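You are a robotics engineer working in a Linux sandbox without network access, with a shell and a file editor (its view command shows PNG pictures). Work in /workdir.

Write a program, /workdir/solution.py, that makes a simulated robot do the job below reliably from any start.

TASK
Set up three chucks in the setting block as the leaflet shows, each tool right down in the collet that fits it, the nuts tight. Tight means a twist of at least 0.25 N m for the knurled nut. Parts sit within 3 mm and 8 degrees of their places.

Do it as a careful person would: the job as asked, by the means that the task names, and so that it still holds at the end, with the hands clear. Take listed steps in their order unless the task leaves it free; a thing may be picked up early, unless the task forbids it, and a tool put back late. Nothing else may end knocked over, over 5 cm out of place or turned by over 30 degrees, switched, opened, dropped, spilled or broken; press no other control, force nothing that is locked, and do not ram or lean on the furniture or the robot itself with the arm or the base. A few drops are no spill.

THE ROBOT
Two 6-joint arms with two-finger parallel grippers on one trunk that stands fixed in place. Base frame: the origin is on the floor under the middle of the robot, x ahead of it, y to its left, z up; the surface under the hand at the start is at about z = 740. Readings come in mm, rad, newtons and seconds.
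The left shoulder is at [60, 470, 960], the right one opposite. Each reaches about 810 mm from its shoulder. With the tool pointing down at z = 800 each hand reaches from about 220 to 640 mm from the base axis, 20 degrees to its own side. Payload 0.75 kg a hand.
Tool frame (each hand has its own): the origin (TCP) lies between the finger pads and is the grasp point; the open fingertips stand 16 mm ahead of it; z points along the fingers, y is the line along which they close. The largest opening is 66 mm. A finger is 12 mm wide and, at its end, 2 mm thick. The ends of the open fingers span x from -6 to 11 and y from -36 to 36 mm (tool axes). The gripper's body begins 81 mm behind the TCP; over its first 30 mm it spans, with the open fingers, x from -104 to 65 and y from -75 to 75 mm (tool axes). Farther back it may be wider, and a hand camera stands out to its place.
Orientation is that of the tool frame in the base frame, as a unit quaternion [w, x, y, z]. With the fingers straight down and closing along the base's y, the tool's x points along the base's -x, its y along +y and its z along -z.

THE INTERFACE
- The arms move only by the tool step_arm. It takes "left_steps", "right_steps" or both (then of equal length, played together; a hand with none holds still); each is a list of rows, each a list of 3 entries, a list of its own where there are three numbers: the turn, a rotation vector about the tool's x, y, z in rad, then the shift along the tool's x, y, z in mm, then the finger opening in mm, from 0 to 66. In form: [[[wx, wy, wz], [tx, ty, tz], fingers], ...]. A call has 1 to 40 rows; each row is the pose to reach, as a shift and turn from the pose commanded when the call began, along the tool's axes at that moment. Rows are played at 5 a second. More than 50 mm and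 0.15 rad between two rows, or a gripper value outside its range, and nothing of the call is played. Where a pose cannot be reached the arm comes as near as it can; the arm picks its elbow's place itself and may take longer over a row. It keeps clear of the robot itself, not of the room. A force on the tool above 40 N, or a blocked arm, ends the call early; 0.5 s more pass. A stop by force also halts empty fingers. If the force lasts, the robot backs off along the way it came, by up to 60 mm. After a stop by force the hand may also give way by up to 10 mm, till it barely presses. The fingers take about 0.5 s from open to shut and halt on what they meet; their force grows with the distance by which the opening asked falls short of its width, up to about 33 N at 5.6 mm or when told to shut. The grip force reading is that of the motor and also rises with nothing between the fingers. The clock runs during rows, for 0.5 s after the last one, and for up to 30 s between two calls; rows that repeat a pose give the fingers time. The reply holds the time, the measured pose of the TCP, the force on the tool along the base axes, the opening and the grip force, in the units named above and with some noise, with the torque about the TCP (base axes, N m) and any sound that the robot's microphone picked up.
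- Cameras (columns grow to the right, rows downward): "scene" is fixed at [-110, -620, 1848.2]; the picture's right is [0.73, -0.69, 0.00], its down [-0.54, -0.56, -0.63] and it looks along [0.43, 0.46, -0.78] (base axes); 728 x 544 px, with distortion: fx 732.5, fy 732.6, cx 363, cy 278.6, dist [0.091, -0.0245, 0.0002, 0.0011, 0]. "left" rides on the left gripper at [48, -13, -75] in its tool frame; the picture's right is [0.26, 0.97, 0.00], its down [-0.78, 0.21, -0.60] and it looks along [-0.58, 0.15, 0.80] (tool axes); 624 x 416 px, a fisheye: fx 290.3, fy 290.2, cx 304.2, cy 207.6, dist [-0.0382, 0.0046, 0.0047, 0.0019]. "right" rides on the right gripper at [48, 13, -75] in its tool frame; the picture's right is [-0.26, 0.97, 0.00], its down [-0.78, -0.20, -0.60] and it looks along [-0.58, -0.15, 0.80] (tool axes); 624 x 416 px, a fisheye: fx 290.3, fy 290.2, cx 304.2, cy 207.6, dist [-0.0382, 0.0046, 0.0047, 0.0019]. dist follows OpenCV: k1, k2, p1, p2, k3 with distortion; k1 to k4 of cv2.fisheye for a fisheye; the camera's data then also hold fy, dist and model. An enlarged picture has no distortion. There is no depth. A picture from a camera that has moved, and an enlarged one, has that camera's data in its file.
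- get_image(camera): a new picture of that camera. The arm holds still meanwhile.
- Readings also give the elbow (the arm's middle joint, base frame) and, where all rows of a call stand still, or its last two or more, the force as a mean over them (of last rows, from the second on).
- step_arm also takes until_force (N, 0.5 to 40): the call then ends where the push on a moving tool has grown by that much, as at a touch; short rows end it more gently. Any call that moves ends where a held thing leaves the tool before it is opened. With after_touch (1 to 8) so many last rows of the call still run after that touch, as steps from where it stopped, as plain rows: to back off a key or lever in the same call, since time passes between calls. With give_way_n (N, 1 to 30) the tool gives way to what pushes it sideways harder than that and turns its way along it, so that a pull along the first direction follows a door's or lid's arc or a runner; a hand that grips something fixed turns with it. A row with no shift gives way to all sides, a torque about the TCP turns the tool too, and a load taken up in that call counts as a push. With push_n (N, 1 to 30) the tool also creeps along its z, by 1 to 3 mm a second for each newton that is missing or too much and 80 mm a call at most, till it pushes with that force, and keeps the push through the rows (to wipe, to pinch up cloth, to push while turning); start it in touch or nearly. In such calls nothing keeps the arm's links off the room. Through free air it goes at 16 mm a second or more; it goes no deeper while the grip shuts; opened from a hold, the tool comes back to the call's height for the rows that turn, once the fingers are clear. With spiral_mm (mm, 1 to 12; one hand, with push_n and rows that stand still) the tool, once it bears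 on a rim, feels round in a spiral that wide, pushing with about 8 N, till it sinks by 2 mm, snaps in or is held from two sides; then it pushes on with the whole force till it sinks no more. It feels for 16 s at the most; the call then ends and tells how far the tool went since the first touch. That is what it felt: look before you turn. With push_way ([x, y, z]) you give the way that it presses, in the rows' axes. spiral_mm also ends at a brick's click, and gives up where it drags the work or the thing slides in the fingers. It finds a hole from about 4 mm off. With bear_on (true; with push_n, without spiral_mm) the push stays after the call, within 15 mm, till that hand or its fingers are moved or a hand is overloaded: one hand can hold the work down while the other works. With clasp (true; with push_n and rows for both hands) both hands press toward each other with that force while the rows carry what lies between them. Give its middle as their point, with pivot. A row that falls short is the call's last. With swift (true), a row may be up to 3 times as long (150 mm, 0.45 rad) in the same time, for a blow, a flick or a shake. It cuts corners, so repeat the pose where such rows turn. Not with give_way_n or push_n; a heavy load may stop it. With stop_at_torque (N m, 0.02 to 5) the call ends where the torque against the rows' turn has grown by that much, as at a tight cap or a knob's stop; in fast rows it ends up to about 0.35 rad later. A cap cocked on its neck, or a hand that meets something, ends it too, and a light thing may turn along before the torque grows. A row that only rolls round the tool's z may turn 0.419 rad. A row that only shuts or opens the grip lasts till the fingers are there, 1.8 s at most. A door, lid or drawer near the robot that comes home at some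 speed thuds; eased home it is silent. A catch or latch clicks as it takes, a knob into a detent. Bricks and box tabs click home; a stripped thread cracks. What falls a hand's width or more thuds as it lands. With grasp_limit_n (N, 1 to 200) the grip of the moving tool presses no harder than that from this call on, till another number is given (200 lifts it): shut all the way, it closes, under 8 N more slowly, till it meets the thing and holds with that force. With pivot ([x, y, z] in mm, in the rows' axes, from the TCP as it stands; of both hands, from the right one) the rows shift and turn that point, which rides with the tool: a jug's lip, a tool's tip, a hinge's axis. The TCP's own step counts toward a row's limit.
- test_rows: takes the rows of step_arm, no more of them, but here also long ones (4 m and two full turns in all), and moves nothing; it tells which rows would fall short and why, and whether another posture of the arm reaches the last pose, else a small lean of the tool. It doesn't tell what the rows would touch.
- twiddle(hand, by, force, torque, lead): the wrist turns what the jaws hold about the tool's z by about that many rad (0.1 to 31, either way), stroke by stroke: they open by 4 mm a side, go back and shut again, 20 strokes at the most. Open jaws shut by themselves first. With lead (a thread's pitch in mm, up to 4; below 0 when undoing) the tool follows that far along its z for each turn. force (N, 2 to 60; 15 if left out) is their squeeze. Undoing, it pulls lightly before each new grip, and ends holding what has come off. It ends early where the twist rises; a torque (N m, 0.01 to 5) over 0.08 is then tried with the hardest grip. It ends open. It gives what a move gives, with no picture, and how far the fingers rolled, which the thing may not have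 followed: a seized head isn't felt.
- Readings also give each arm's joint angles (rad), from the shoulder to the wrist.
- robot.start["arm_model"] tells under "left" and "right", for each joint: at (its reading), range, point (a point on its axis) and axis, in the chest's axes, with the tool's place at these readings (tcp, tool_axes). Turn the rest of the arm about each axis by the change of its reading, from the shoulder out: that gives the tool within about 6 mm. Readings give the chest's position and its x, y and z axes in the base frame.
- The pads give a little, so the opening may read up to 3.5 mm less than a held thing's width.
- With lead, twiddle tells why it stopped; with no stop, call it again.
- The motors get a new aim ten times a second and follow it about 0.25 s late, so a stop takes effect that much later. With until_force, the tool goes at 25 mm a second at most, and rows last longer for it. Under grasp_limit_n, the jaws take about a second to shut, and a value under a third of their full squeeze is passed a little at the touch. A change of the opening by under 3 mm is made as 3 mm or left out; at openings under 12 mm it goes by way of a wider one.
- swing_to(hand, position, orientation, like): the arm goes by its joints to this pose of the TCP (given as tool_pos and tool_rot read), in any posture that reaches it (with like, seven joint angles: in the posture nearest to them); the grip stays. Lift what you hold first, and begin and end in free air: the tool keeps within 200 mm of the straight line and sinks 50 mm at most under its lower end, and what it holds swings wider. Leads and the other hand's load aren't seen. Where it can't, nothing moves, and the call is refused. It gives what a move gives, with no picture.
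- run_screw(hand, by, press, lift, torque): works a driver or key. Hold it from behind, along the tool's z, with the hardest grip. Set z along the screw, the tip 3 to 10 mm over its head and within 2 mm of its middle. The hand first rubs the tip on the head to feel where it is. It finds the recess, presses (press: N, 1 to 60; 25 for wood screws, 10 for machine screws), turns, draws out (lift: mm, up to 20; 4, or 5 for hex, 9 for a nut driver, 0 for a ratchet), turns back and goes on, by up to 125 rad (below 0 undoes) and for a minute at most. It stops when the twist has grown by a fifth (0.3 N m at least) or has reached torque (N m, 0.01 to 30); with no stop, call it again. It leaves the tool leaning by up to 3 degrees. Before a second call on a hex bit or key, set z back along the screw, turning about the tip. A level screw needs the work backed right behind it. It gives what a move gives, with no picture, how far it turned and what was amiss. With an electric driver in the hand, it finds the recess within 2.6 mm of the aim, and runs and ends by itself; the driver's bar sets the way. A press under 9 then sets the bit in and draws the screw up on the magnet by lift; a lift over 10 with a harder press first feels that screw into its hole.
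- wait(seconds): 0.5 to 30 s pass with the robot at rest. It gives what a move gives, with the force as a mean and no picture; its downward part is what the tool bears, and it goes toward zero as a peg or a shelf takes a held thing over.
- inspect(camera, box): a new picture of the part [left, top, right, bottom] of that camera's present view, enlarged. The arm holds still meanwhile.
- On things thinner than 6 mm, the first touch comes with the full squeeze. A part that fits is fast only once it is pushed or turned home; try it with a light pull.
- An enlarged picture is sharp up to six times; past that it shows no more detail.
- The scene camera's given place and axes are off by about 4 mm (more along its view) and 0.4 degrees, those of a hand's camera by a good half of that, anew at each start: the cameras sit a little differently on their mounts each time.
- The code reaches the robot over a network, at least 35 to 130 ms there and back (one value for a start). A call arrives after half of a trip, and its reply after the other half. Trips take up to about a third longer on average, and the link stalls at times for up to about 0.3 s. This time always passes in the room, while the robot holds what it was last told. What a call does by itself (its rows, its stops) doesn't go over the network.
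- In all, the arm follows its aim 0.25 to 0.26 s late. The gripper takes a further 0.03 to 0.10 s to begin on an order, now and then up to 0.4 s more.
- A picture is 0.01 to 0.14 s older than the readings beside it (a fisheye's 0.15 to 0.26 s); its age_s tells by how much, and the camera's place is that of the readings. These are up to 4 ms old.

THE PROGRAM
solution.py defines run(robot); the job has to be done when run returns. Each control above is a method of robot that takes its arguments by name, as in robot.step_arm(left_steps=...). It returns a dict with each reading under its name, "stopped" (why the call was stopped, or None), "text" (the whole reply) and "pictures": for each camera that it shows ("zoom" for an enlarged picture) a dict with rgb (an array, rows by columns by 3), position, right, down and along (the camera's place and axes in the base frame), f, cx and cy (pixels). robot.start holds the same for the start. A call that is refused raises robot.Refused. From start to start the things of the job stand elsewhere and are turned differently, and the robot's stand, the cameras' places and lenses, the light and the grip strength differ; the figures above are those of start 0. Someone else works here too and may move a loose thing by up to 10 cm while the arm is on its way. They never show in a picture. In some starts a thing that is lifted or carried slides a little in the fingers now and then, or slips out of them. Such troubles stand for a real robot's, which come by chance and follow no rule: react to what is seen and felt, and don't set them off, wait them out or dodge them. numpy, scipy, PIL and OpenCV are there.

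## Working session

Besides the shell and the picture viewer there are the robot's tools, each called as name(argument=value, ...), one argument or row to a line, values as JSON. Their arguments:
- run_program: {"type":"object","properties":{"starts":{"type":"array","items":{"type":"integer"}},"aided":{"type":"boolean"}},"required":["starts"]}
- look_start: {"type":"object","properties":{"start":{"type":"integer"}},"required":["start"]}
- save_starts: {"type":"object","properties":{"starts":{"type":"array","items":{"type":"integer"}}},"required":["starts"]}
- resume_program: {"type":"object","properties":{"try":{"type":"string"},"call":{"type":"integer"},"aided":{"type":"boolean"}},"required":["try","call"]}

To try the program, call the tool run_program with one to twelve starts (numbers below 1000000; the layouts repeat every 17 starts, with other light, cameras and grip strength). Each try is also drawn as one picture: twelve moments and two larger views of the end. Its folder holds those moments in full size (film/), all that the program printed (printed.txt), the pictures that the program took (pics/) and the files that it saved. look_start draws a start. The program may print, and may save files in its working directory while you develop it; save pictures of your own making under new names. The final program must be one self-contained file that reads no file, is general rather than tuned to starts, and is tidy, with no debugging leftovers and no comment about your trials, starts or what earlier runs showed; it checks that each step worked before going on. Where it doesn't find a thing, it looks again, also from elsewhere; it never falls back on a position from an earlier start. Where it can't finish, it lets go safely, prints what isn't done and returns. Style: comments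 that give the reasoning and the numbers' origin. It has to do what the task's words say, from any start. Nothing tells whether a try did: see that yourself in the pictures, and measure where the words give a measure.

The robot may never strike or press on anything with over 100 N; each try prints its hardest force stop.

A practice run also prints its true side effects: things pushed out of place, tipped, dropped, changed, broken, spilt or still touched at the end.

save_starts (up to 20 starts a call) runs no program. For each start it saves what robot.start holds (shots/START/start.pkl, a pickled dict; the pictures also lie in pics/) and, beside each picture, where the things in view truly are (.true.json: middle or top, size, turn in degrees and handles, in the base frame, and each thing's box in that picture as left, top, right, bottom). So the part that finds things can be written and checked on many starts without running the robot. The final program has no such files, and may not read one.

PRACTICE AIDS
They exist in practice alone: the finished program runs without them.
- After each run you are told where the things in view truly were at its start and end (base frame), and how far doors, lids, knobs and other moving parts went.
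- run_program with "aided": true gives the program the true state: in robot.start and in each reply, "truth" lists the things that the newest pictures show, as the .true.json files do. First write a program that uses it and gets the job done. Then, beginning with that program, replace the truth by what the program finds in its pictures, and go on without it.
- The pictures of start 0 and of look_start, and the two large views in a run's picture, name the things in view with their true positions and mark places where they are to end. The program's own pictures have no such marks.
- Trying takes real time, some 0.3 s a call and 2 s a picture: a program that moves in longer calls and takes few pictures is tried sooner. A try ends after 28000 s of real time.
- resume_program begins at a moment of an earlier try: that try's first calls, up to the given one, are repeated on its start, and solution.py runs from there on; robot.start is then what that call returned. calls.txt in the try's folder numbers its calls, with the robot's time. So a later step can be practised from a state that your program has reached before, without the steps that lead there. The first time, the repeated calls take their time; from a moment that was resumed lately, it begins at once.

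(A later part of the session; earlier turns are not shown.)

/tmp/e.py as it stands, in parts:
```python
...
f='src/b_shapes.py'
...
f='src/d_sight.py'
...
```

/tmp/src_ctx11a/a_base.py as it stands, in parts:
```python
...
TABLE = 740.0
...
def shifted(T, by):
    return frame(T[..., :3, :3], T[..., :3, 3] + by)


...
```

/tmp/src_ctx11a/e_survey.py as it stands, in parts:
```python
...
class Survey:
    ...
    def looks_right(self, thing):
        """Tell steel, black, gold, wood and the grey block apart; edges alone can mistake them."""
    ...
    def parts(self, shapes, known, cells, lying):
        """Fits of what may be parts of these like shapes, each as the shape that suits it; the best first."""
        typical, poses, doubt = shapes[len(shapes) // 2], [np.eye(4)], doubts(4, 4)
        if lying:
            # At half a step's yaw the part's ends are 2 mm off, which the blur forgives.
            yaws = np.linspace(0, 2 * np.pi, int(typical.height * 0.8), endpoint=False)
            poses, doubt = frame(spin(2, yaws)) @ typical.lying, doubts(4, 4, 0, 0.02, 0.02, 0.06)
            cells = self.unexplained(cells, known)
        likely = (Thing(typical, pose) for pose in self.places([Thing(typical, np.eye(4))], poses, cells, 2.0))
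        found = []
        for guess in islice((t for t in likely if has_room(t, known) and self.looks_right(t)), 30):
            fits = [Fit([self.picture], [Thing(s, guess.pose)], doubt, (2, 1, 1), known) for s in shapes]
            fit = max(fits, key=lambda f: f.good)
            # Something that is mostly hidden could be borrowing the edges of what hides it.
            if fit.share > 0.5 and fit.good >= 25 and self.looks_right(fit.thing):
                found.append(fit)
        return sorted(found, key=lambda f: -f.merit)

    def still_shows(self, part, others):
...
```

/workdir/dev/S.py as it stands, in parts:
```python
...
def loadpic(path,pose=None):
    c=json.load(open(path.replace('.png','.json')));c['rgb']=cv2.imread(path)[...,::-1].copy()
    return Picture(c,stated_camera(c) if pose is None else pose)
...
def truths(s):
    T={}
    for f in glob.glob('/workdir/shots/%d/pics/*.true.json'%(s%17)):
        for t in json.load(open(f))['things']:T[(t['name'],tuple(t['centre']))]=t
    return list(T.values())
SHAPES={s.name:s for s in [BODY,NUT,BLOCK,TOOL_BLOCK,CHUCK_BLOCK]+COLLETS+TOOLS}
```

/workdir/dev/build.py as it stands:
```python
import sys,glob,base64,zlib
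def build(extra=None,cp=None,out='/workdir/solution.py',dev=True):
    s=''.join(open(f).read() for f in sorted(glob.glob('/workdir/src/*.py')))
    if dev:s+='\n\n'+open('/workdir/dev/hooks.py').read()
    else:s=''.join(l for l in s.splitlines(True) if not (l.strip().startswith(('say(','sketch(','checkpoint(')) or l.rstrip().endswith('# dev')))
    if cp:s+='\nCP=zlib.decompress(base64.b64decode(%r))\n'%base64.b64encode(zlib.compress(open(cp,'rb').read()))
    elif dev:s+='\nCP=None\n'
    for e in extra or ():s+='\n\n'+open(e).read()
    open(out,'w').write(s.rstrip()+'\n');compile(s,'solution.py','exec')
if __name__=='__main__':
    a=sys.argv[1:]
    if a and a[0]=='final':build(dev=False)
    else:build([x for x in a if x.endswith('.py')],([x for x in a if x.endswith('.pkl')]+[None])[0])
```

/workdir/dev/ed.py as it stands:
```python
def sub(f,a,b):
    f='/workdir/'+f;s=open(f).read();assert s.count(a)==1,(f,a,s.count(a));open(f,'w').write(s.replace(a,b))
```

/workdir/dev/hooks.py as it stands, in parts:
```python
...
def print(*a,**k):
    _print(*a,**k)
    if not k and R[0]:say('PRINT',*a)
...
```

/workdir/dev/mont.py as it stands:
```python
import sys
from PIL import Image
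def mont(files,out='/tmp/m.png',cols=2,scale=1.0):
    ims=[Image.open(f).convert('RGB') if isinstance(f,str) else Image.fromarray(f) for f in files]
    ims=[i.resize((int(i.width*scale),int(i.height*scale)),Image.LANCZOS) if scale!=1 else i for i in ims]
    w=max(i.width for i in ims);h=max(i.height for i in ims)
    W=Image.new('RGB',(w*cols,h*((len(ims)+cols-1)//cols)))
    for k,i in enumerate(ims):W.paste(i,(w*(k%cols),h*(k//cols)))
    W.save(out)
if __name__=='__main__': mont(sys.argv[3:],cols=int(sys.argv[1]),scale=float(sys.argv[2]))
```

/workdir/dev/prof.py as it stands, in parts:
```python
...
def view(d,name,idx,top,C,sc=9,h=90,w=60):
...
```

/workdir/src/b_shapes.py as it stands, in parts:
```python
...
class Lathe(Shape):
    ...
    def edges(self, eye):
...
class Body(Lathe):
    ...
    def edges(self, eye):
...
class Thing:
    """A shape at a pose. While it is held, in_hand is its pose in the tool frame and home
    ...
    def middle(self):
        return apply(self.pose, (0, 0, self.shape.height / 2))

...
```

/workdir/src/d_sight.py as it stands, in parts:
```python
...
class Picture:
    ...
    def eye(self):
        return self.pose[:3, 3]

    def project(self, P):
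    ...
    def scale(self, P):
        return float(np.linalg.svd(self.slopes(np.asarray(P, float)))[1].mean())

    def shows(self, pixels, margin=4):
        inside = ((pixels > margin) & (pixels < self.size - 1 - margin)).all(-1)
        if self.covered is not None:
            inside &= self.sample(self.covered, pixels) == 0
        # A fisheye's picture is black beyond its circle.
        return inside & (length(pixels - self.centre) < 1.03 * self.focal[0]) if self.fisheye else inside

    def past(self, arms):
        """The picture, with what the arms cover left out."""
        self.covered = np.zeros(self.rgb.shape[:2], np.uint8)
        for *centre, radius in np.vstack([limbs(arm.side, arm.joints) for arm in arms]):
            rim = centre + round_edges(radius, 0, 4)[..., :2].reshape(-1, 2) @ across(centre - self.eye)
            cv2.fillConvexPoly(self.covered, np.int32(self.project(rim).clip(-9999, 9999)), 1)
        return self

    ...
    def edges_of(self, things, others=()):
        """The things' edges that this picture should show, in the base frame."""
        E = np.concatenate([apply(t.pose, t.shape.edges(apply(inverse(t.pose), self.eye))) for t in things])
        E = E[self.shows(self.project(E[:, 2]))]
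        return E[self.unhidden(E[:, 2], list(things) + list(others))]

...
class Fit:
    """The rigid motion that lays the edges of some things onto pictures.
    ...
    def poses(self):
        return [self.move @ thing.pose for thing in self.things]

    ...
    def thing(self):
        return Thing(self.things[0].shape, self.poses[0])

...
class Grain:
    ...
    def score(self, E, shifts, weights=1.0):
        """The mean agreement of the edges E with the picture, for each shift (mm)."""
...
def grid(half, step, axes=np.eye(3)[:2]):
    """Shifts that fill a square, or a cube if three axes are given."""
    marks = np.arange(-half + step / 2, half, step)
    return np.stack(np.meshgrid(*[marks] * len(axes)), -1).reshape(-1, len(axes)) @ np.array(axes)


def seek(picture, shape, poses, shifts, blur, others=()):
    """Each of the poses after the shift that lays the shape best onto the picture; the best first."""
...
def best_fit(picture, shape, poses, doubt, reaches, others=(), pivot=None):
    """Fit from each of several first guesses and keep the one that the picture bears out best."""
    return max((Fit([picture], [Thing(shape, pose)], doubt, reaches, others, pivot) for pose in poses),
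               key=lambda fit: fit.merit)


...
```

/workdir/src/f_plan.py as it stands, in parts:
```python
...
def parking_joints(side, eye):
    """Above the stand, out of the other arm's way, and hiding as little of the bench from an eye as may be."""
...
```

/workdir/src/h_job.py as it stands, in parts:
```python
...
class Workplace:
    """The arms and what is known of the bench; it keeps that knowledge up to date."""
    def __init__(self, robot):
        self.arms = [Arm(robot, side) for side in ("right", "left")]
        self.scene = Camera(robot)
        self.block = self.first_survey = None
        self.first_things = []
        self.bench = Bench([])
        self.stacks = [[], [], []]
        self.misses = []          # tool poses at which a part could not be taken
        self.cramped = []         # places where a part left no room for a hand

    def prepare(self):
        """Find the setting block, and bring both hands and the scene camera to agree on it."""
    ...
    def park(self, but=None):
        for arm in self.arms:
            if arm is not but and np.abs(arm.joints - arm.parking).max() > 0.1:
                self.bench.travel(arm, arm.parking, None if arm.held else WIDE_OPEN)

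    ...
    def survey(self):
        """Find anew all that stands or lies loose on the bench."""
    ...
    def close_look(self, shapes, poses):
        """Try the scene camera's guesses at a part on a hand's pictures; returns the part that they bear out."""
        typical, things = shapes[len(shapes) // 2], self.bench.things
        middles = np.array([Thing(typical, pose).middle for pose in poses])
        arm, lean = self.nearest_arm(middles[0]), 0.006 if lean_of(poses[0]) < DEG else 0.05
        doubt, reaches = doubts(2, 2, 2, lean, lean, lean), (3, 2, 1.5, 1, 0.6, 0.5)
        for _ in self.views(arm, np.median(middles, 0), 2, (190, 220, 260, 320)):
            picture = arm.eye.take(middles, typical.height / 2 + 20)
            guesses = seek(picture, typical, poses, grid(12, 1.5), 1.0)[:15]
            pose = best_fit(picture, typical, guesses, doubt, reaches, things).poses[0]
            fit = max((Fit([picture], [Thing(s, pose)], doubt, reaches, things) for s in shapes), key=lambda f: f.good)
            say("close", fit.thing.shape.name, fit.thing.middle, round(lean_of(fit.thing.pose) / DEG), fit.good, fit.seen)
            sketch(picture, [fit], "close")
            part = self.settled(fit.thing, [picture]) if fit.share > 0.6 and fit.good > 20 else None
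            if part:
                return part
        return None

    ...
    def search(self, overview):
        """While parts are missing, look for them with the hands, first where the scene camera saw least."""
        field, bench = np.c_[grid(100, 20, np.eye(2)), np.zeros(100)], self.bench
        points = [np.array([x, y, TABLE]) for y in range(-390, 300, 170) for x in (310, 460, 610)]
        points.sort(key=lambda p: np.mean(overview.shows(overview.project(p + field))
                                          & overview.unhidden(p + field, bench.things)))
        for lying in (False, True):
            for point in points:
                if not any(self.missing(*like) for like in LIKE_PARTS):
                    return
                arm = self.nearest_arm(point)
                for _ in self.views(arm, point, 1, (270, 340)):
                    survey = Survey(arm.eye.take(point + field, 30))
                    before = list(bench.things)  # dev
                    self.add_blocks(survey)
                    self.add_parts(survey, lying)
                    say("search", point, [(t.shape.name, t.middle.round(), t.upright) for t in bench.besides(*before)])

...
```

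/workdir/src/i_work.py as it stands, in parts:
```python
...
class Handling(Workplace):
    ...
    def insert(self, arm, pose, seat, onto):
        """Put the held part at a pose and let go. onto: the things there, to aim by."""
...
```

```bash
cd /workdir && python3 - <<'EOF'
import sys; sys.path.insert(0,'dev')
from ed import sub
sub('src/e_survey.py','''            fits = [Fit([self.picture], [Thing(s, guess.pose)], doubt, (2, 1, 1), known) for s in shapes]
            fit = max(fits, key=lambda f: f.good)
            # Something that is mostly hidden could be borrowing the edges of what hides it.
            if fit.share > 0.5 and fit.good >= 25 and self.looks_right(fit.thing):
                found.append(fit)
        return sorted(found, key=lambda f: -f.merit)
''','''            fits = [Fit([self.picture], [self.centred(Thing(s, guess.pose))], doubt, (2, 1, 1), known) for s in shapes]
            fit = max(fits, key=lambda f: f.good)
            # A collet seen from straight above shows only half of its edges. Something
            # that is mostly hidden could be borrowing the edges of what hides it.
            if fit.share > 0.42 and fit.good >= 25 and self.looks_right(fit.thing):
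                found.append(fit)
        return sorted(found, key=lambda f: -f.merit)

    def centred(self, thing):
        """A thing after the small shift that suits it best; a mm off, a fit would take one ring for the next."""
        E, shifts = self.picture.edges_of([thing]), grid(3, 0.5)
        return Thing(thing.shape, shifted(thing.pose, shifts[self.grain.score(E, shifts).argmax()])) if len(E) else thing
''')
sub('src/h_job.py','''            guesses = seek(picture, typical, poses, grid(12, 1.5), 1.0)[:15]
            pose = best_fit(picture, typical, guesses, doubt, reaches, things).poses[0]
            fit = max((Fit([picture], [Thing(s, pose)], doubt, reaches, things) for s in shapes), key=lambda f: f.good)
''','''            fit = max((best_fit(picture, s, seek(picture, s, poses, grid(12, 1), 0.8)[:15], doubt, reaches, things)
                       for s in shapes), key=lambda f: f.good)
''')
sub('src/h_job.py','''        points = [np.array([x, y, TABLE]) for y in range(-390, 300, 170) for x in (310, 460, 610)]
''','''        # Every other search looks from between the places of the last one.
        first, self.searches = np.array([[310, -390, TABLE], [270, -305, TABLE]])[self.searches % 2], self.searches + 1
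        points = [first + (x, y, 0) for y in range(0, 700, 170) for x in (0, 150, 300)]
''')
sub('src/h_job.py','''        self.first_things = []
''','''        self.first_things, self.searches = [], 0
''')
EOF
cat > dev/x34.py <<'EOF'
# the hand search alone: the scene camera's survey sees nothing
def main(job):
    job.prepare()
    _ap=Workplace.add_parts;_ab=Workplace.add_blocks
    Workplace.add_parts=lambda s,sv,lying,trust=False:None if sv.picture.eye[2]>1250 else _ap(s,sv,lying,trust)
    Workplace.add_blocks=lambda s,sv:None if sv.picture.eye[2]>1250 else _ab(s,sv)
    job.searches=int(job.scene.view.eye[0]*10)%2
    job.survey()
    print('searches',job.searches,[(t.shape.name,*np.round(t.middle[:2]).astype(int).tolist()) for t in job.bench.things])
    job.park()
EOF
python3 dev/build.py dev/x34.py
```

```text
(no output)
```

run_program(
  starts=[72,73,74,75,76,77],
)

```text
start 72: the program ran to its end; ended at 301 s after 108 calls; force stops 0; side effects: none; picture: runs/043_start72/film.png
truly, at the start (base frame, mm): chuck body middle [499.0, 304.0, 773.0], turned -114.0 degrees; small collet middle [339.0, 172.0, 760.0], turned -15.0 degrees; edge finder middle [453.0, -229.0, 790.0], turned -60.0 degrees; chuck body middle [386.0, 87.0, 773.0], turned 53.0 degrees; medium collet middle [425.0, 249.0, 760.0], turned -2.0 degrees; reamer middle [405.0, -256.0, 794.0], turned -60.0 degrees; chuck body middle [388.0, -18.0, 773.0], turned 83.0 degrees; large collet middle [281.0, 78.0, 760.0], turned 83.0 degrees; test bar middle [501.0, -201.0, 788.0], turned -60.0 degrees; knurled nut middle [278.0, -15.0, 752.0], turned -94.0 degrees; knurled nut middle [375.0, -112.0, 752.0], turned -66.0 degrees; knurled nut middle [302.0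, -230.0, 752.0], turned -94.0 degrees; locking pin middle [350.0, 366.0, 764.0], turned -90.0 degrees; pin rest middle [350.0, 355.0, 752.0], turned -90.0 degrees; chuck block middle [475.0, 182.0, 755.0], turned -90.0 degrees; letter h type middle [363.0, 481.0, 767.0], turned -90.0 degrees
truly, at the end (base frame, mm): chuck body middle [499.0, 304.0, 773.0], turned -114.0 degrees; small collet middle [339.0, 172.0, 760.0], turned -15.0 degrees; edge finder middle [453.0, -229.0, 790.0], turned -60.0 degrees; chuck body middle [386.0, 87.0, 773.0], turned 53.0 degrees; medium collet middle [425.0, 249.0, 760.0], turned -2.0 degrees; reamer middle [405.0, -256.0, 794.0], turned -60.0 degrees; chuck body middle [388.0, -18.0, 773.0], turned 83.0 degrees; large collet middle [281.0, 78.0, 760.0], turned 83.0 degrees; test bar middle [501.0, -201.0, 788.0], turned -60.0 degrees; knurled nut middle [278.0, -15.0, 752.0], turned -94.0 degrees; knurled nut middle [375.0, -112.0, 752.0], turned -66.0 degrees; knurled nut middle [302.0, -230.0, 752.0], turned -94.0 degrees; bush plate middle [300.0, -445.0, 759.0], turned -90.0 degrees; locator screw middle [408.0, -375.0, 767.0], turned -90.0 degrees; screw block middle [408.0, -375.0, 754.0], turned -90.0 degrees; tool block middle [453.0, -229.0, 757.0], turned -60.0 degrees
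searches 2 [('setting block', 490, -7), ('tool block', 453, -224), ('edge finder', 453, -223), ('reamer', 408, -254), ('test bar', 501, -196), ('knurled nut', 376, -110), ('knurled nut', 303, -228), ('chuck body', 388, -16), ('chuck body', 386, 90), ('large collet', 282, 80), ('chuck block', 472, 187), ('small collet', 338, 175), ('medium collet', 422, 253), ('chuck body', 496, 309), ('knurled nut', 279, -14)]

start 73: the program ran to its end; ended at 472 s after 165 calls; force stops 0; side effects: none; picture: runs/043_start73/film.png
truly, at the start (base frame, mm): chuck body middle [277.0, 97.0, 773.0], turned -63.0 degrees; small collet middle [276.0, -66.0, 760.0], turned 134.0 degrees; edge finder middle [494.0, -422.0, 790.0], turned -102.0 degrees; chuck body middle [395.0, -194.0, 773.0], turned 124.0 degrees; medium collet middle [408.0, 84.0, 760.0], turned 156.0 degrees; reamer middle [440.0, -410.0, 794.0], turned -102.0 degrees; chuck body middle [533.0, 27.0, 773.0], turned -44.0 degrees; large collet middle [379.0, -119.0, 760.0], turned 117.0 degrees; test bar middle [547.0, -434.0, 788.0], turned -102.0 degrees; knurled nut middle [283.0, -148.0, 752.0], turned -172.0 degrees; knurled nut middle [337.0, -283.0, 752.0], turned -146.0 degrees; knurled nut middle [293.0, -418.0, 752.0], turned -111.0 degrees; locking pin middle [350.0, 166.0, 764.0], turned -90.0 degrees; pin rest middle [350.0, 155.0, 752.0], turned -90.0 degrees; chuck block middle [481.0, -26.0, 755.0], turned -81.0 degrees; letter h type middle [363.0, 281.0, 767.0], turned -90.0 degrees
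truly, at the end (base frame, mm): chuck body middle [277.0, 97.0, 773.0], turned -63.0 degrees; small collet middle [276.0, -66.0, 760.0], turned 134.0 degrees; edge finder middle [494.0, -422.0, 790.0], turned -102.0 degrees; chuck body middle [395.0, -194.0, 773.0], turned 124.0 degrees; medium collet middle [408.0, 84.0, 760.0], turned 156.0 degrees; reamer middle [440.0, -410.0, 794.0], turned -102.0 degrees; chuck body middle [533.0, 27.0, 773.0], turned -44.0 degrees; large collet middle [379.0, -119.0, 760.0], turned 117.0 degrees; test bar middle [547.0, -434.0, 788.0], turned -102.0 degrees; knurled nut middle [283.0, -148.0, 752.0], turned -172.0 degrees; knurled nut middle [337.0, -283.0, 752.0], turned -146.0 degrees; knurled nut middle [293.0, -418.0, 752.0], turned -111.0 degrees; letter t type middle [317.0, 281.0, 767.0], turned -90.0 degrees; letter x type middle [317.0, 327.0, 767.0], turned -90.0 degrees; locking pin middle [350.0, 166.0, 764.0], turned -90.0 degrees; letter h type middle [363.0, 281.0, 767.0], turned -90.0 degrees
searches 2 [('setting block', 492, -211), ('chuck block', 483, -27), ('chuck body', 537, 26), ('chuck body', 397, -195), ('medium collet', 413, 82), ('large collet', 380, -119), ('tool block', 500, -412), ('edge finder', 497, -409), ('test bar', 551, -423), ('reamer', 443, -402), ('knurled nut', 340, -285), ('knurled nut', 286, -149), ('chuck body', 282, 96), ('small collet', 279, -66)]

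start 74: the program ran to its end; ended at 428 s after 142 calls; force stops 0; side effects: none; picture: runs/043_start74/film.png
truly, at the start (base frame, mm): chuck body middle [392.0, 222.0, 773.0], turned -91.0 degrees; small collet middle [315.0, -17.0, 760.0], turned -91.0 degrees; edge finder middle [532.0, -220.0, 790.0], turned -92.0 degrees; chuck body middle [620.0, -104.0, 773.0], turned -65.0 degrees; medium collet middle [329.0, 128.0, 760.0], turned 47.0 degrees; reamer middle [477.0, -218.0, 794.0], turned -92.0 degrees; chuck body middle [631.0, 70.0, 760.0], turned 26.0 degrees; large collet middle [486.0, 62.0, 760.0], turned -178.0 degrees; test bar middle [587.0, -222.0, 788.0], turned -92.0 degrees; knurled nut middle [383.0, -84.0, 752.0], turned 25.0 degrees; knurled nut middle [360.0, -210.0, 752.0], turned 176.0 degrees; knurled nut middle [360.0, -304.0, 752.0], turned -7.0 degrees; locking pin middle [400.0, 316.0, 764.0], turned -90.0 degrees; pin rest middle [400.0, 305.0, 752.0], turned -90.0 degrees; tool block middle [532.0, -220.0, 757.0], turned -92.0 degrees; chuck block middle [549.0, 166.0, 755.0], turned -91.0 degrees
truly, at the end (base frame, mm): chuck body middle [392.0, 222.0, 773.0], turned -91.0 degrees; small collet middle [315.0, -17.0, 760.0], turned -91.0 degrees; edge finder middle [532.0, -220.0, 790.0], turned -92.0 degrees; chuck body middle [620.0, -104.0, 773.0], turned -65.0 degrees; medium collet middle [329.0, 128.0, 760.0], turned 47.0 degrees; reamer middle [477.0, -218.0, 794.0], turned -92.0 degrees; chuck body middle [631.0, 70.0, 760.0], turned 26.0 degrees; large collet middle [486.0, 62.0, 760.0], turned -178.0 degrees; test bar middle [587.0, -222.0, 788.0], turned -92.0 degrees; knurled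 nut middle [383.0, -84.0, 752.0], turned 25.0 degrees; knurled nut middle [360.0, -210.0, 752.0], turned 176.0 degrees; knurled nut middle [360.0, -304.0, 752.0], turned -7.0 degrees
searches 2 [('setting block', 541, -58), ('tool block', 533, -212), ('edge finder', 531, -210), ('reamer', 477, -209), ('knurled nut', 384, -82), ('knurled nut', 361, -302), ('knurled nut', 361, -208), ('small collet', 317, -14), ('medium collet', 331, 128), ('large collet', 488, 64), ('test bar', 593, -218), ('chuck body', 394, 223), ('chuck block', 548, 168), ('chuck body', 622, -101), ('chuck body', 632, 73)]

start 75: the program ran to its end; ended at 363 s after 124 calls; force stops 0; side effects: none; picture: runs/043_start75/film.png
truly, at the start (base frame, mm): chuck body middle [448.0, -21.0, 773.0], turned 3.0 degrees; small collet middle [326.0, 134.0, 760.0], turned -164.0 degrees; edge finder middle [535.0, -253.0, 790.0], turned -113.0 degrees; chuck body middle [482.0, 218.0, 773.0], turned 121.0 degrees; medium collet middle [316.0, 206.0, 760.0], turned 160.0 degrees; reamer middle [484.0, -231.0, 794.0], turned -113.0 degrees; chuck body middle [629.0, 179.0, 773.0], turned -19.0 degrees; large collet middle [365.0, -8.0, 760.0], turned -128.0 degrees; test bar middle [585.0, -275.0, 788.0], turned -113.0 degrees; knurled nut middle [374.0, -109.0, 752.0], turned 2.0 degrees; knurled nut middle [322.0, -179.0, 752.0], turned -179.0 degrees; knurled nut middle [398.0, -233.0, 752.0], turned -72.0 degrees; locking pin middle [400.0, 316.0, 764.0], turned -90.0 degrees; tool block middle [535.0, -253.0, 757.0], turned -113.0 degrees; pin rest middle [400.0, 305.0, 752.0], turned -90.0 degrees; chuck block middle [525.0, 132.0, 755.0], turned -90.0 degrees
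truly, at the end (base frame, mm): chuck body middle [448.0, -21.0, 773.0], turned 3.0 degrees; small collet middle [326.0, 134.0, 760.0], turned -164.0 degrees; edge finder middle [535.0, -253.0, 790.0], turned -113.0 degrees; chuck body middle [482.0, 218.0, 773.0], turned 121.0 degrees; medium collet middle [316.0, 206.0, 760.0], turned 160.0 degrees; reamer middle [484.0, -231.0, 794.0], turned -113.0 degrees; chuck body middle [629.0, 179.0, 773.0], turned -19.0 degrees; large collet middle [365.0, -8.0, 760.0], turned -128.0 degrees; test bar middle [585.0, -275.0, 788.0], turned -113.0 degrees; knurled nut middle [374.0, -109.0, 752.0], turned 2.0 degrees; knurled nut middle [322.0, -179.0, 752.0], turned -179.0 degrees; knurled nut middle [398.0, -233.0, 752.0], turned -72.0 degrees; bush plate middle [350.0, -495.0, 759.0], turned -90.0 degrees
searches 1 [('setting block', 538, -70), ('chuck block', 523, 119), ('knurled nut', 318, -186), ('knurled nut', 371, -117), ('knurled nut', 394, -242), ('chuck body', 446, -30), ('tool block', 529, -264), ('edge finder', 529, -263), ('reamer', 479, -241), ('test bar', 584, -287), ('chuck body', 485, 211), ('large collet', 364, -15), ('small collet', 325, 127), ('chuck body', 632, 169), ('medium collet', 318, 200)]

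start 76: the program ran to its end; ended at 376 s after 132 calls; force stops 0; side effects: none; picture: runs/043_start76/film.png
truly, at the start (base frame, mm): chuck body middle [464.0, -141.0, 773.0], turned 165.0 degrees; small collet middle [342.0, 56.0, 760.0], turned 155.0 degrees; edge finder middle [541.0, -230.0, 790.0], turned -72.0 degrees; chuck body middle [625.0, -56.0, 773.0], turned -88.0 degrees; medium collet middle [308.0, 236.0, 760.0], turned -130.0 degrees; reamer middle [488.0, -247.0, 794.0], turned -72.0 degrees; chuck body middle [337.0, 140.0, 773.0], turned -126.0 degrees; large collet middle [372.0, -82.0, 760.0], turned -18.0 degrees; test bar middle [593.0, -213.0, 788.0], turned -72.0 degrees; knurled nut middle [432.0, 7.0, 752.0], turned -151.0 degrees; knurled nut middle [356.0, -161.0, 752.0], turned 147.0 degrees; knurled nut middle [383.0, -300.0, 752.0], turned 146.0 degrees; locking pin middle [400.0, 316.0, 764.0], turned -90.0 degrees; pin rest middle [400.0, 305.0, 752.0], turned -90.0 degrees; chuck block middle [525.0, 132.0, 755.0], turned -90.0 degrees; letter t type middle [367.0, 431.0, 767.0], turned -90.0 degrees
truly, at the end (base frame, mm): chuck body middle [464.0, -141.0, 773.0], turned 165.0 degrees; small collet middle [342.0, 56.0, 760.0], turned 155.0 degrees; edge finder middle [541.0, -230.0, 790.0], turned -72.0 degrees; chuck body middle [625.0, -56.0, 773.0], turned -88.0 degrees; medium collet middle [308.0, 236.0, 760.0], turned -130.0 degrees; reamer middle [488.0, -247.0, 794.0], turned -72.0 degrees; chuck body middle [337.0, 140.0, 773.0], turned -126.0 degrees; large collet middle [372.0, -82.0, 760.0], turned -18.0 degrees; test bar middle [593.0, -213.0, 788.0], turned -72.0 degrees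; knurled nut middle [432.0, 7.0, 752.0], turned -151.0 degrees; knurled nut middle [356.0, -161.0, 752.0], turned 147.0 degrees; knurled nut middle [383.0, -300.0, 752.0], turned 146.0 degrees
searches 1 [('setting block', 538, -64), ('tool block', 536, -234), ('edge finder', 537, -234), ('reamer', 485, -251), ('test bar', 592, -215), ('knurled nut', 379, -302), ('chuck body', 623, -60), ('chuck block', 521, 125), ('knurled nut', 430, 4), ('chuck body', 461, -144), ('small collet', 341, 54), ('knurled nut', 352, -164), ('large collet', 369, -85), ('chuck body', 336, 138), ('medium collet', 309, 234)]

start 77: the program ran to its end; ended at 292 s after 114 calls; force stops 0; side effects: none; picture: runs/043_start77/film.png
truly, at the start (base frame, mm): chuck body middle [619.0, -102.0, 773.0], turned -42.0 degrees; small collet middle [315.0, -22.0, 760.0], turned 74.0 degrees; edge finder middle [559.0, -365.0, 790.0], turned -67.0 degrees; chuck body middle [416.0, -204.0, 773.0], turned -122.0 degrees; medium collet middle [347.0, 64.0, 760.0], turned -51.0 degrees; reamer middle [508.0, -386.0, 794.0], turned -67.0 degrees; chuck body middle [452.0, 102.0, 773.0], turned 172.0 degrees; large collet middle [414.0, -114.0, 760.0], turned -110.0 degrees; test bar middle [609.0, -344.0, 788.0], turned -67.0 degrees; knurled nut middle [336.0, -142.0, 752.0], turned 132.0 degrees; knurled nut middle [399.0, -348.0, 752.0], turned 108.0 degrees; knurled nut middle [324.0, -398.0, 752.0], turned -87.0 degrees; locking pin middle [400.0, 216.0, 764.0], turned -90.0 degrees; pin rest middle [400.0, 205.0, 752.0], turned -90.0 degrees; chuck block middle [503.0, 55.0, 755.0], turned -96.0 degrees; tool block middle [559.0, -365.0, 757.0], turned -67.0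 degrees
truly, at the end (base frame, mm): chuck body middle [619.0, -102.0, 773.0], turned -42.0 degrees; small collet middle [315.0, -22.0, 760.0], turned 74.0 degrees; edge finder middle [559.0, -365.0, 790.0], turned -67.0 degrees; chuck body middle [416.0, -204.0, 773.0], turned -122.0 degrees; medium collet middle [347.0, 64.0, 760.0], turned -51.0 degrees; reamer middle [508.0, -386.0, 794.0], turned -67.0 degrees; chuck body middle [452.0, 102.0, 773.0], turned 172.0 degrees; large collet middle [414.0, -114.0, 760.0], turned -110.0 degrees; test bar middle [609.0, -344.0, 788.0], turned -67.0 degrees; knurled nut middle [336.0, -142.0, 752.0], turned 132.0 degrees; knurled nut middle [399.0, -348.0, 752.0], turned 108.0 degrees; knurled nut middle [324.0, -398.0, 752.0], turned -87.0 degrees
searches 1 [('setting block', 536, -162), ('chuck body', 616, -105), ('chuck body', 412, -205), ('large collet', 411, -115), ('chuck block', 505, 54), ('medium collet', 346, 64), ('tool block', 551, -369), ('edge finder', 550, -369), ('reamer', 501, -390), ('test bar', 607, -348), ('knurled nut', 318, -398), ('knurled nut', 393, -348), ('knurled nut', 333, -143), ('small collet', 313, -23), ('chuck body', 449, 102)]
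```

```bash
cd /workdir && python3 - <<'EOF'
import sys; sys.path.insert(0,'dev')
from ed import sub
sub('src/h_job.py','''        first, self.searches = np.array([[310, -390, TABLE], [270, -305, TABLE]])[self.searches % 2], self.searches + 1
        points = [first + (x, y, 0) for y in range(0, 700, 170) for x in (0, 150, 300)]
''','''        odd = self.searches % 2
        self.searches += 1
        points = [np.array([x - 40 * odd, y, TABLE]) for y in range(-390 - 85 * odd, 390, 170) for x in (310, 460, 610)]
''')
EOF
ls shots
```

```text
0
1
10
11
12
13
14
15
16
2
3
4
5
6
7
8
9
```

save_starts(
  starts=[100,101,102,103,104,105,106,107,108,109,110,111,112,113,114,115,116,117,118,119],
)

```text
shots/100: start.pkl, pics/000_scene.true.json, pics/000_right.true.json, pics/000_left.true.json
shots/101: start.pkl, pics/000_scene.true.json, pics/000_right.true.json, pics/000_left.true.json
shots/102: start.pkl, pics/000_scene.true.json, pics/000_right.true.json, pics/000_left.true.json
shots/103: start.pkl, pics/000_scene.true.json, pics/000_right.true.json, pics/000_left.true.json
shots/104: start.pkl, pics/000_scene.true.json, pics/000_right.true.json, pics/000_left.true.json
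shots/105: start.pkl, pics/000_scene.true.json, pics/000_right.true.json, pics/000_left.true.json
shots/106: start.pkl, pics/000_scene.true.json, pics/000_right.true.json, pics/000_left.true.json
shots/107: start.pkl, pics/000_scene.true.json, pics/000_right.true.json, pics/000_left.true.json
shots/108: start.pkl, pics/000_scene.true.json, pics/000_right.true.json, pics/000_left.true.json
shots/109: start.pkl, pics/000_scene.true.json, pics/000_right.true.json, pics/000_left.true.json
shots/110: start.pkl, pics/000_scene.true.json, pics/000_right.true.json, pics/000_left.true.json
shots/111: start.pkl, pics/000_scene.true.json, pics/000_right.true.json, pics/000_left.true.json
shots/112: start.pkl, pics/000_scene.true.json, pics/000_right.true.json, pics/000_left.true.json
shots/113: start.pkl, pics/000_scene.true.json, pics/000_right.true.json, pics/000_left.true.json
shots/114: start.pkl, pics/000_scene.true.json, pics/000_right.true.json, pics/000_left.true.json
shots/115: start.pkl, pics/000_scene.true.json, pics/000_right.true.json, pics/000_left.true.json
shots/116: start.pkl, pics/000_scene.true.json, pics/000_right.true.json, pics/000_left.true.json
shots/117: start.pkl, pics/000_scene.true.json, pics/000_right.true.json, pics/000_left.true.json
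shots/118: start.pkl, pics/000_scene.true.json, pics/000_right.true.json, pics/000_left.true.json
shots/119: start.pkl, pics/000_scene.true.json, pics/000_right.true.json, pics/000_left.true.json
```

save_starts(
  starts=[120,121,122,123,124,125,126,127,128,129,130,131,132,133,134,135,136,137,138,139],
)

```text
shots/120: start.pkl, pics/000_scene.true.json, pics/000_right.true.json, pics/000_left.true.json
shots/121: start.pkl, pics/000_scene.true.json, pics/000_right.true.json, pics/000_left.true.json
shots/122: start.pkl, pics/000_scene.true.json, pics/000_right.true.json, pics/000_left.true.json
shots/123: start.pkl, pics/000_scene.true.json, pics/000_right.true.json, pics/000_left.true.json
shots/124: start.pkl, pics/000_scene.true.json, pics/000_right.true.json, pics/000_left.true.json
shots/125: start.pkl, pics/000_scene.true.json, pics/000_right.true.json, pics/000_left.true.json
shots/126: start.pkl, pics/000_scene.true.json, pics/000_right.true.json, pics/000_left.true.json
shots/127: start.pkl, pics/000_scene.true.json, pics/000_right.true.json, pics/000_left.true.json
shots/128: start.pkl, pics/000_scene.true.json, pics/000_right.true.json, pics/000_left.true.json
shots/129: start.pkl, pics/000_scene.true.json, pics/000_right.true.json, pics/000_left.true.json
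shots/130: start.pkl, pics/000_scene.true.json, pics/000_right.true.json, pics/000_left.true.json
shots/131: start.pkl, pics/000_scene.true.json, pics/000_right.true.json, pics/000_left.true.json
shots/132: start.pkl, pics/000_scene.true.json, pics/000_right.true.json, pics/000_left.true.json
shots/133: start.pkl, pics/000_scene.true.json, pics/000_right.true.json, pics/000_left.true.json
shots/134: start.pkl, pics/000_scene.true.json, pics/000_right.true.json, pics/000_left.true.json
shots/135: start.pkl, pics/000_scene.true.json, pics/000_right.true.json, pics/000_left.true.json
shots/136: start.pkl, pics/000_scene.true.json, pics/000_right.true.json, pics/000_left.true.json
shots/137: start.pkl, pics/000_scene.true.json, pics/000_right.true.json, pics/000_left.true.json
shots/138: start.pkl, pics/000_scene.true.json, pics/000_right.true.json, pics/000_left.true.json
shots/139: start.pkl, pics/000_scene.true.json, pics/000_right.true.json, pics/000_left.true.json
```

save_starts(
  starts=[140,141,142,143,144,145,146,147,148,149,150,151,152,153,154,155,156,157,158,159],
)

```text
shots/140: start.pkl, pics/000_scene.true.json, pics/000_right.true.json, pics/000_left.true.json
shots/141: start.pkl, pics/000_scene.true.json, pics/000_right.true.json, pics/000_left.true.json
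shots/142: start.pkl, pics/000_scene.true.json, pics/000_right.true.json, pics/000_left.true.json
shots/143: start.pkl, pics/000_scene.true.json, pics/000_right.true.json, pics/000_left.true.json
shots/144: start.pkl, pics/000_scene.true.json, pics/000_right.true.json, pics/000_left.true.json
shots/145: start.pkl, pics/000_scene.true.json, pics/000_right.true.json, pics/000_left.true.json
shots/146: start.pkl, pics/000_scene.true.json, pics/000_right.true.json, pics/000_left.true.json
shots/147: start.pkl, pics/000_scene.true.json, pics/000_right.true.json, pics/000_left.true.json
shots/148: start.pkl, pics/000_scene.true.json, pics/000_right.true.json, pics/000_left.true.json
shots/149: start.pkl, pics/000_scene.true.json, pics/000_right.true.json, pics/000_left.true.json
shots/150: start.pkl, pics/000_scene.true.json, pics/000_right.true.json, pics/000_left.true.json
shots/151: start.pkl, pics/000_scene.true.json, pics/000_right.true.json, pics/000_left.true.json
shots/152: start.pkl, pics/000_scene.true.json, pics/000_right.true.json, pics/000_left.true.json
shots/153: start.pkl, pics/000_scene.true.json, pics/000_right.true.json, pics/000_left.true.json
shots/154: start.pkl, pics/000_scene.true.json, pics/000_right.true.json, pics/000_left.true.json
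shots/155: start.pkl, pics/000_scene.true.json, pics/000_right.true.json, pics/000_left.true.json
shots/156: start.pkl, pics/000_scene.true.json, pics/000_right.true.json, pics/000_left.true.json
shots/157: start.pkl, pics/000_scene.true.json, pics/000_right.true.json, pics/000_left.true.json
shots/158: start.pkl, pics/000_scene.true.json, pics/000_right.true.json, pics/000_left.true.json
shots/159: start.pkl, pics/000_scene.true.json, pics/000_right.true.json, pics/000_left.true.json
```

```bash
cd /workdir/dev && cat > tcam.py <<'EOF'
from S import *
rows=[]
for s in range(int(sys.argv[1]),int(sys.argv[2])):
    p=loadpic('/workdir/shots/%d/pics/000_scene.png'%s)
    class A:pass
    arms=[]
    for side in ('left','right'):
        a=A();a.side=side;a.joints=parking_joints(side,p.eye);arms.append(a)
    p.past(arms)
    T=[t for t in truths(s) if t['name'] in SHAPES]
    hid=sum(not p.shows(p.project(np.array(t['centre']))) for t in T)
    br=[cv2.imread('/workdir/shots/%d/pics/000_%s.png'%(s,c)).mean() for c in ('scene','left','right')]
    sh=[cv2.Laplacian(cv2.imread('/workdir/shots/%d/pics/000_%s.png'%(s,c),0),cv2.CV_32F).std() for c in ('scene','left','right')]
    rows.append((hid,s,s%17,p.eye.round().astype(int).tolist(),round(p.scale((500,0,760)),2),np.round(br).astype(int).tolist(),np.round(sh).astype(int).tolist()))
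for r in sorted(rows)[::-1]:print(*r)
EOF
python3 tcam.py 100 160
```

```text
7 157 4 [-239, -1223, 1702] 0.43 [117, 108, 109] [33, 20, 11]
4 146 10 [-315, -1172, 1857] 0.41 [97, 95, 101] [35, 22, 19]
3 150 14 [-363, -818, 2193] 0.39 [106, 108, 113] [19, 22, 12]
2 108 6 [-329, -1132, 2234] 0.36 [124, 130, 110] [20, 17, 20]
1 136 0 [40, -436, 1587] 0.7 [101, 103, 112] [36, 19, 25]
1 119 0 [-144, -563, 1859] 0.53 [100, 97, 100] [22, 13, 33]
0 159 6 [-13, -678, 1717] 0.44 [106, 112, 111] [19, 21, 34]
0 158 5 [-37, -1173, 2109] 0.39 [109, 115, 100] [32, 30, 23]
0 156 3 [152, -676, 1370] 0.72 [107, 113, 120] [30, 15, 22]
0 155 2 [177, -714, 1858] 0.55 [102, 109, 118] [25, 17, 17]
0 154 1 [429, 642, 1357] 0.77 [134, 105, 107] [43, 15, 15]
0 153 0 [85, -761, 1310] 0.72 [98, 111, 110] [31, 31, 28]
0 152 16 [-27, -940, 1606] 0.54 [113, 119, 143] [20, 23, 12]
0 151 15 [412, -652, 1545] 0.62 [100, 111, 104] [19, 14, 17]
0 149 13 [267, -510, 1546] 0.61 [110, 120, 116] [30, 22, 27]
0 148 12 [83, -951, 1665] 0.53 [110, 125, 122] [18, 13, 12]
0 147 11 [543, 598, 1381] 0.83 [121, 97, 110] [31, 12, 30]
0 145 9 [-95, -1369, 1829] 0.4 [100, 113, 135] [38, 22, 31]
0 144 8 [207, 655, 1382] 0.66 [108, 105, 110] [28, 14, 24]
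0 143 7 [172, -547, 1501] 0.66 [100, 82, 110] [19, 7, 19]
0 142 6 [245, 642, 1400] 0.74 [114, 101, 111] [22, 20, 26]
0 141 5 [-292, 546, 2212] 0.43 [113, 102, 112] [29, 19, 18]
0 140 4 [56, -361, 1608] 0.73 [111, 113, 125] [18, 9, 25]
0 139 3 [252, 607, 1506] 0.74 [117, 109, 102] [31, 15, 18]
0 138 2 [271, -501, 1593] 0.66 [110, 101, 111] [22, 30, 25]
0 137 1 [447, 529, 1504] 0.74 [126, 97, 119] [23, 18, 10]
0 135 16 [293, -721, 1448] 0.65 [102, 95, 114] [20, 8, 36]
0 134 15 [152, -762, 1348] 0.68 [112, 113, 111] [38, 20, 31]
0 133 14 [290, 590, 1335] 0.89 [112, 140, 121] [25, 15, 33]
0 132 13 [246, -491, 1557] 0.6 [105, 101, 104] [32, 29, 17]
0 131 12 [377, -569, 1606] 0.52 [102, 120, 121] [35, 34, 10]
0 130 11 [400, 403, 1585] 0.73 [110, 102, 100] [19, 16, 13]
0 129 10 [206, -589, 1571] 0.61 [117, 100, 124] [37, 16, 12]
0 128 9 [388, -784, 1490] 0.61 [93, 84, 102] [32, 27, 27]
0 127 8 [172, -520, 1591] 0.64 [121, 124, 127] [20, 12, 32]
0 126 7 [382, 703, 1328] 0.76 [127, 114, 108] [43, 20, 18]
0 125 6 [158, -570, 1547] 0.6 [109, 110, 117] [34, 15, 19]
0 124 5 [204, -800, 1472] 0.55 [106, 92, 118] [31, 14, 15]
0 123 4 [112, 639, 1454] 0.72 [124, 115, 107] [21, 16, 35]
0 122 3 [290, -716, 1358] 0.7 [97, 90, 113] [30, 12, 37]
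0 121 2 [178, -592, 1470] 0.71 [106, 86, 90] [40, 11, 10]
0 120 1 [437, 488, 1543] 0.73 [121, 122, 121] [41, 13, 22]
0 118 16 [127, 400, 1523] 0.78 [120, 97, 110] [36, 19, 16]
0 117 15 [439, -808, 1367] 0.68 [104, 107, 106] [37, 27, 15]
0 116 14 [318, 595, 1338] 0.82 [120, 105, 118] [24, 12, 22]
0 115 13 [-22, -924, 1397] 0.58 [86, 98, 107] [17, 29, 17]
0 114 12 [65, -1160, 2038] 0.41 [102, 97, 94] [31, 15, 10]
0 113 11 [421, 446, 1552] 0.82 [112, 91, 119] [26, 16, 41]
0 112 10 [263, 591, 1359] 0.87 [102, 103, 108] [36, 13, 14]
0 111 9 [124, -757, 1446] 0.58 [114, 104, 113] [19, 12, 11]
0 110 8 [248, 547, 1527] 0.63 [117, 124, 128] [29, 22, 26]
0 109 7 [149, -524, 1499] 0.66 [95, 103, 102] [35, 11, 20]
0 107 5 [317, -776, 1517] 0.56 [114, 103, 107] [26, 16, 20]
0 106 4 [-54, 427, 1553] 0.65 [103, 100, 106] [18, 12, 18]
0 105 3 [374, -678, 1425] 0.77 [88, 95, 95] [20, 13, 12]
0 104 2 [191, -698, 1337] 0.78 [101, 93, 101] [29, 9, 22]
0 103 1 [108, -617, 1418] 0.58 [118, 126, 84] [30, 17, 18]
0 102 0 [295, 561, 1354] 0.83 [112, 118, 137] [22, 14, 29]
0 101 16 [247, -701, 1459] 0.72 [108, 89, 113] [31, 15, 15]
0 100 15 [95, -744, 1334] 0.67 [100, 149, 143] [22, 12, 12]
```

```bash
cd /workdir && python3 dev/build.py && cat > dev/chk.py <<'EOF'
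import sys,glob,re
for d in sorted(glob.glob('/workdir/runs/%s_start*'%sys.argv[1])):
    print(d.split('/')[-1],[f for f in __import__('os').listdir(d) if not f.startswith('s')][:12]);break
EOF
python3 dev/chk.py 042
```

```text
042_start69 ['film', 'calls.txt', 'printed.txt', 'out.txt', 'pics', 'log.pkl', 'film.png']
```

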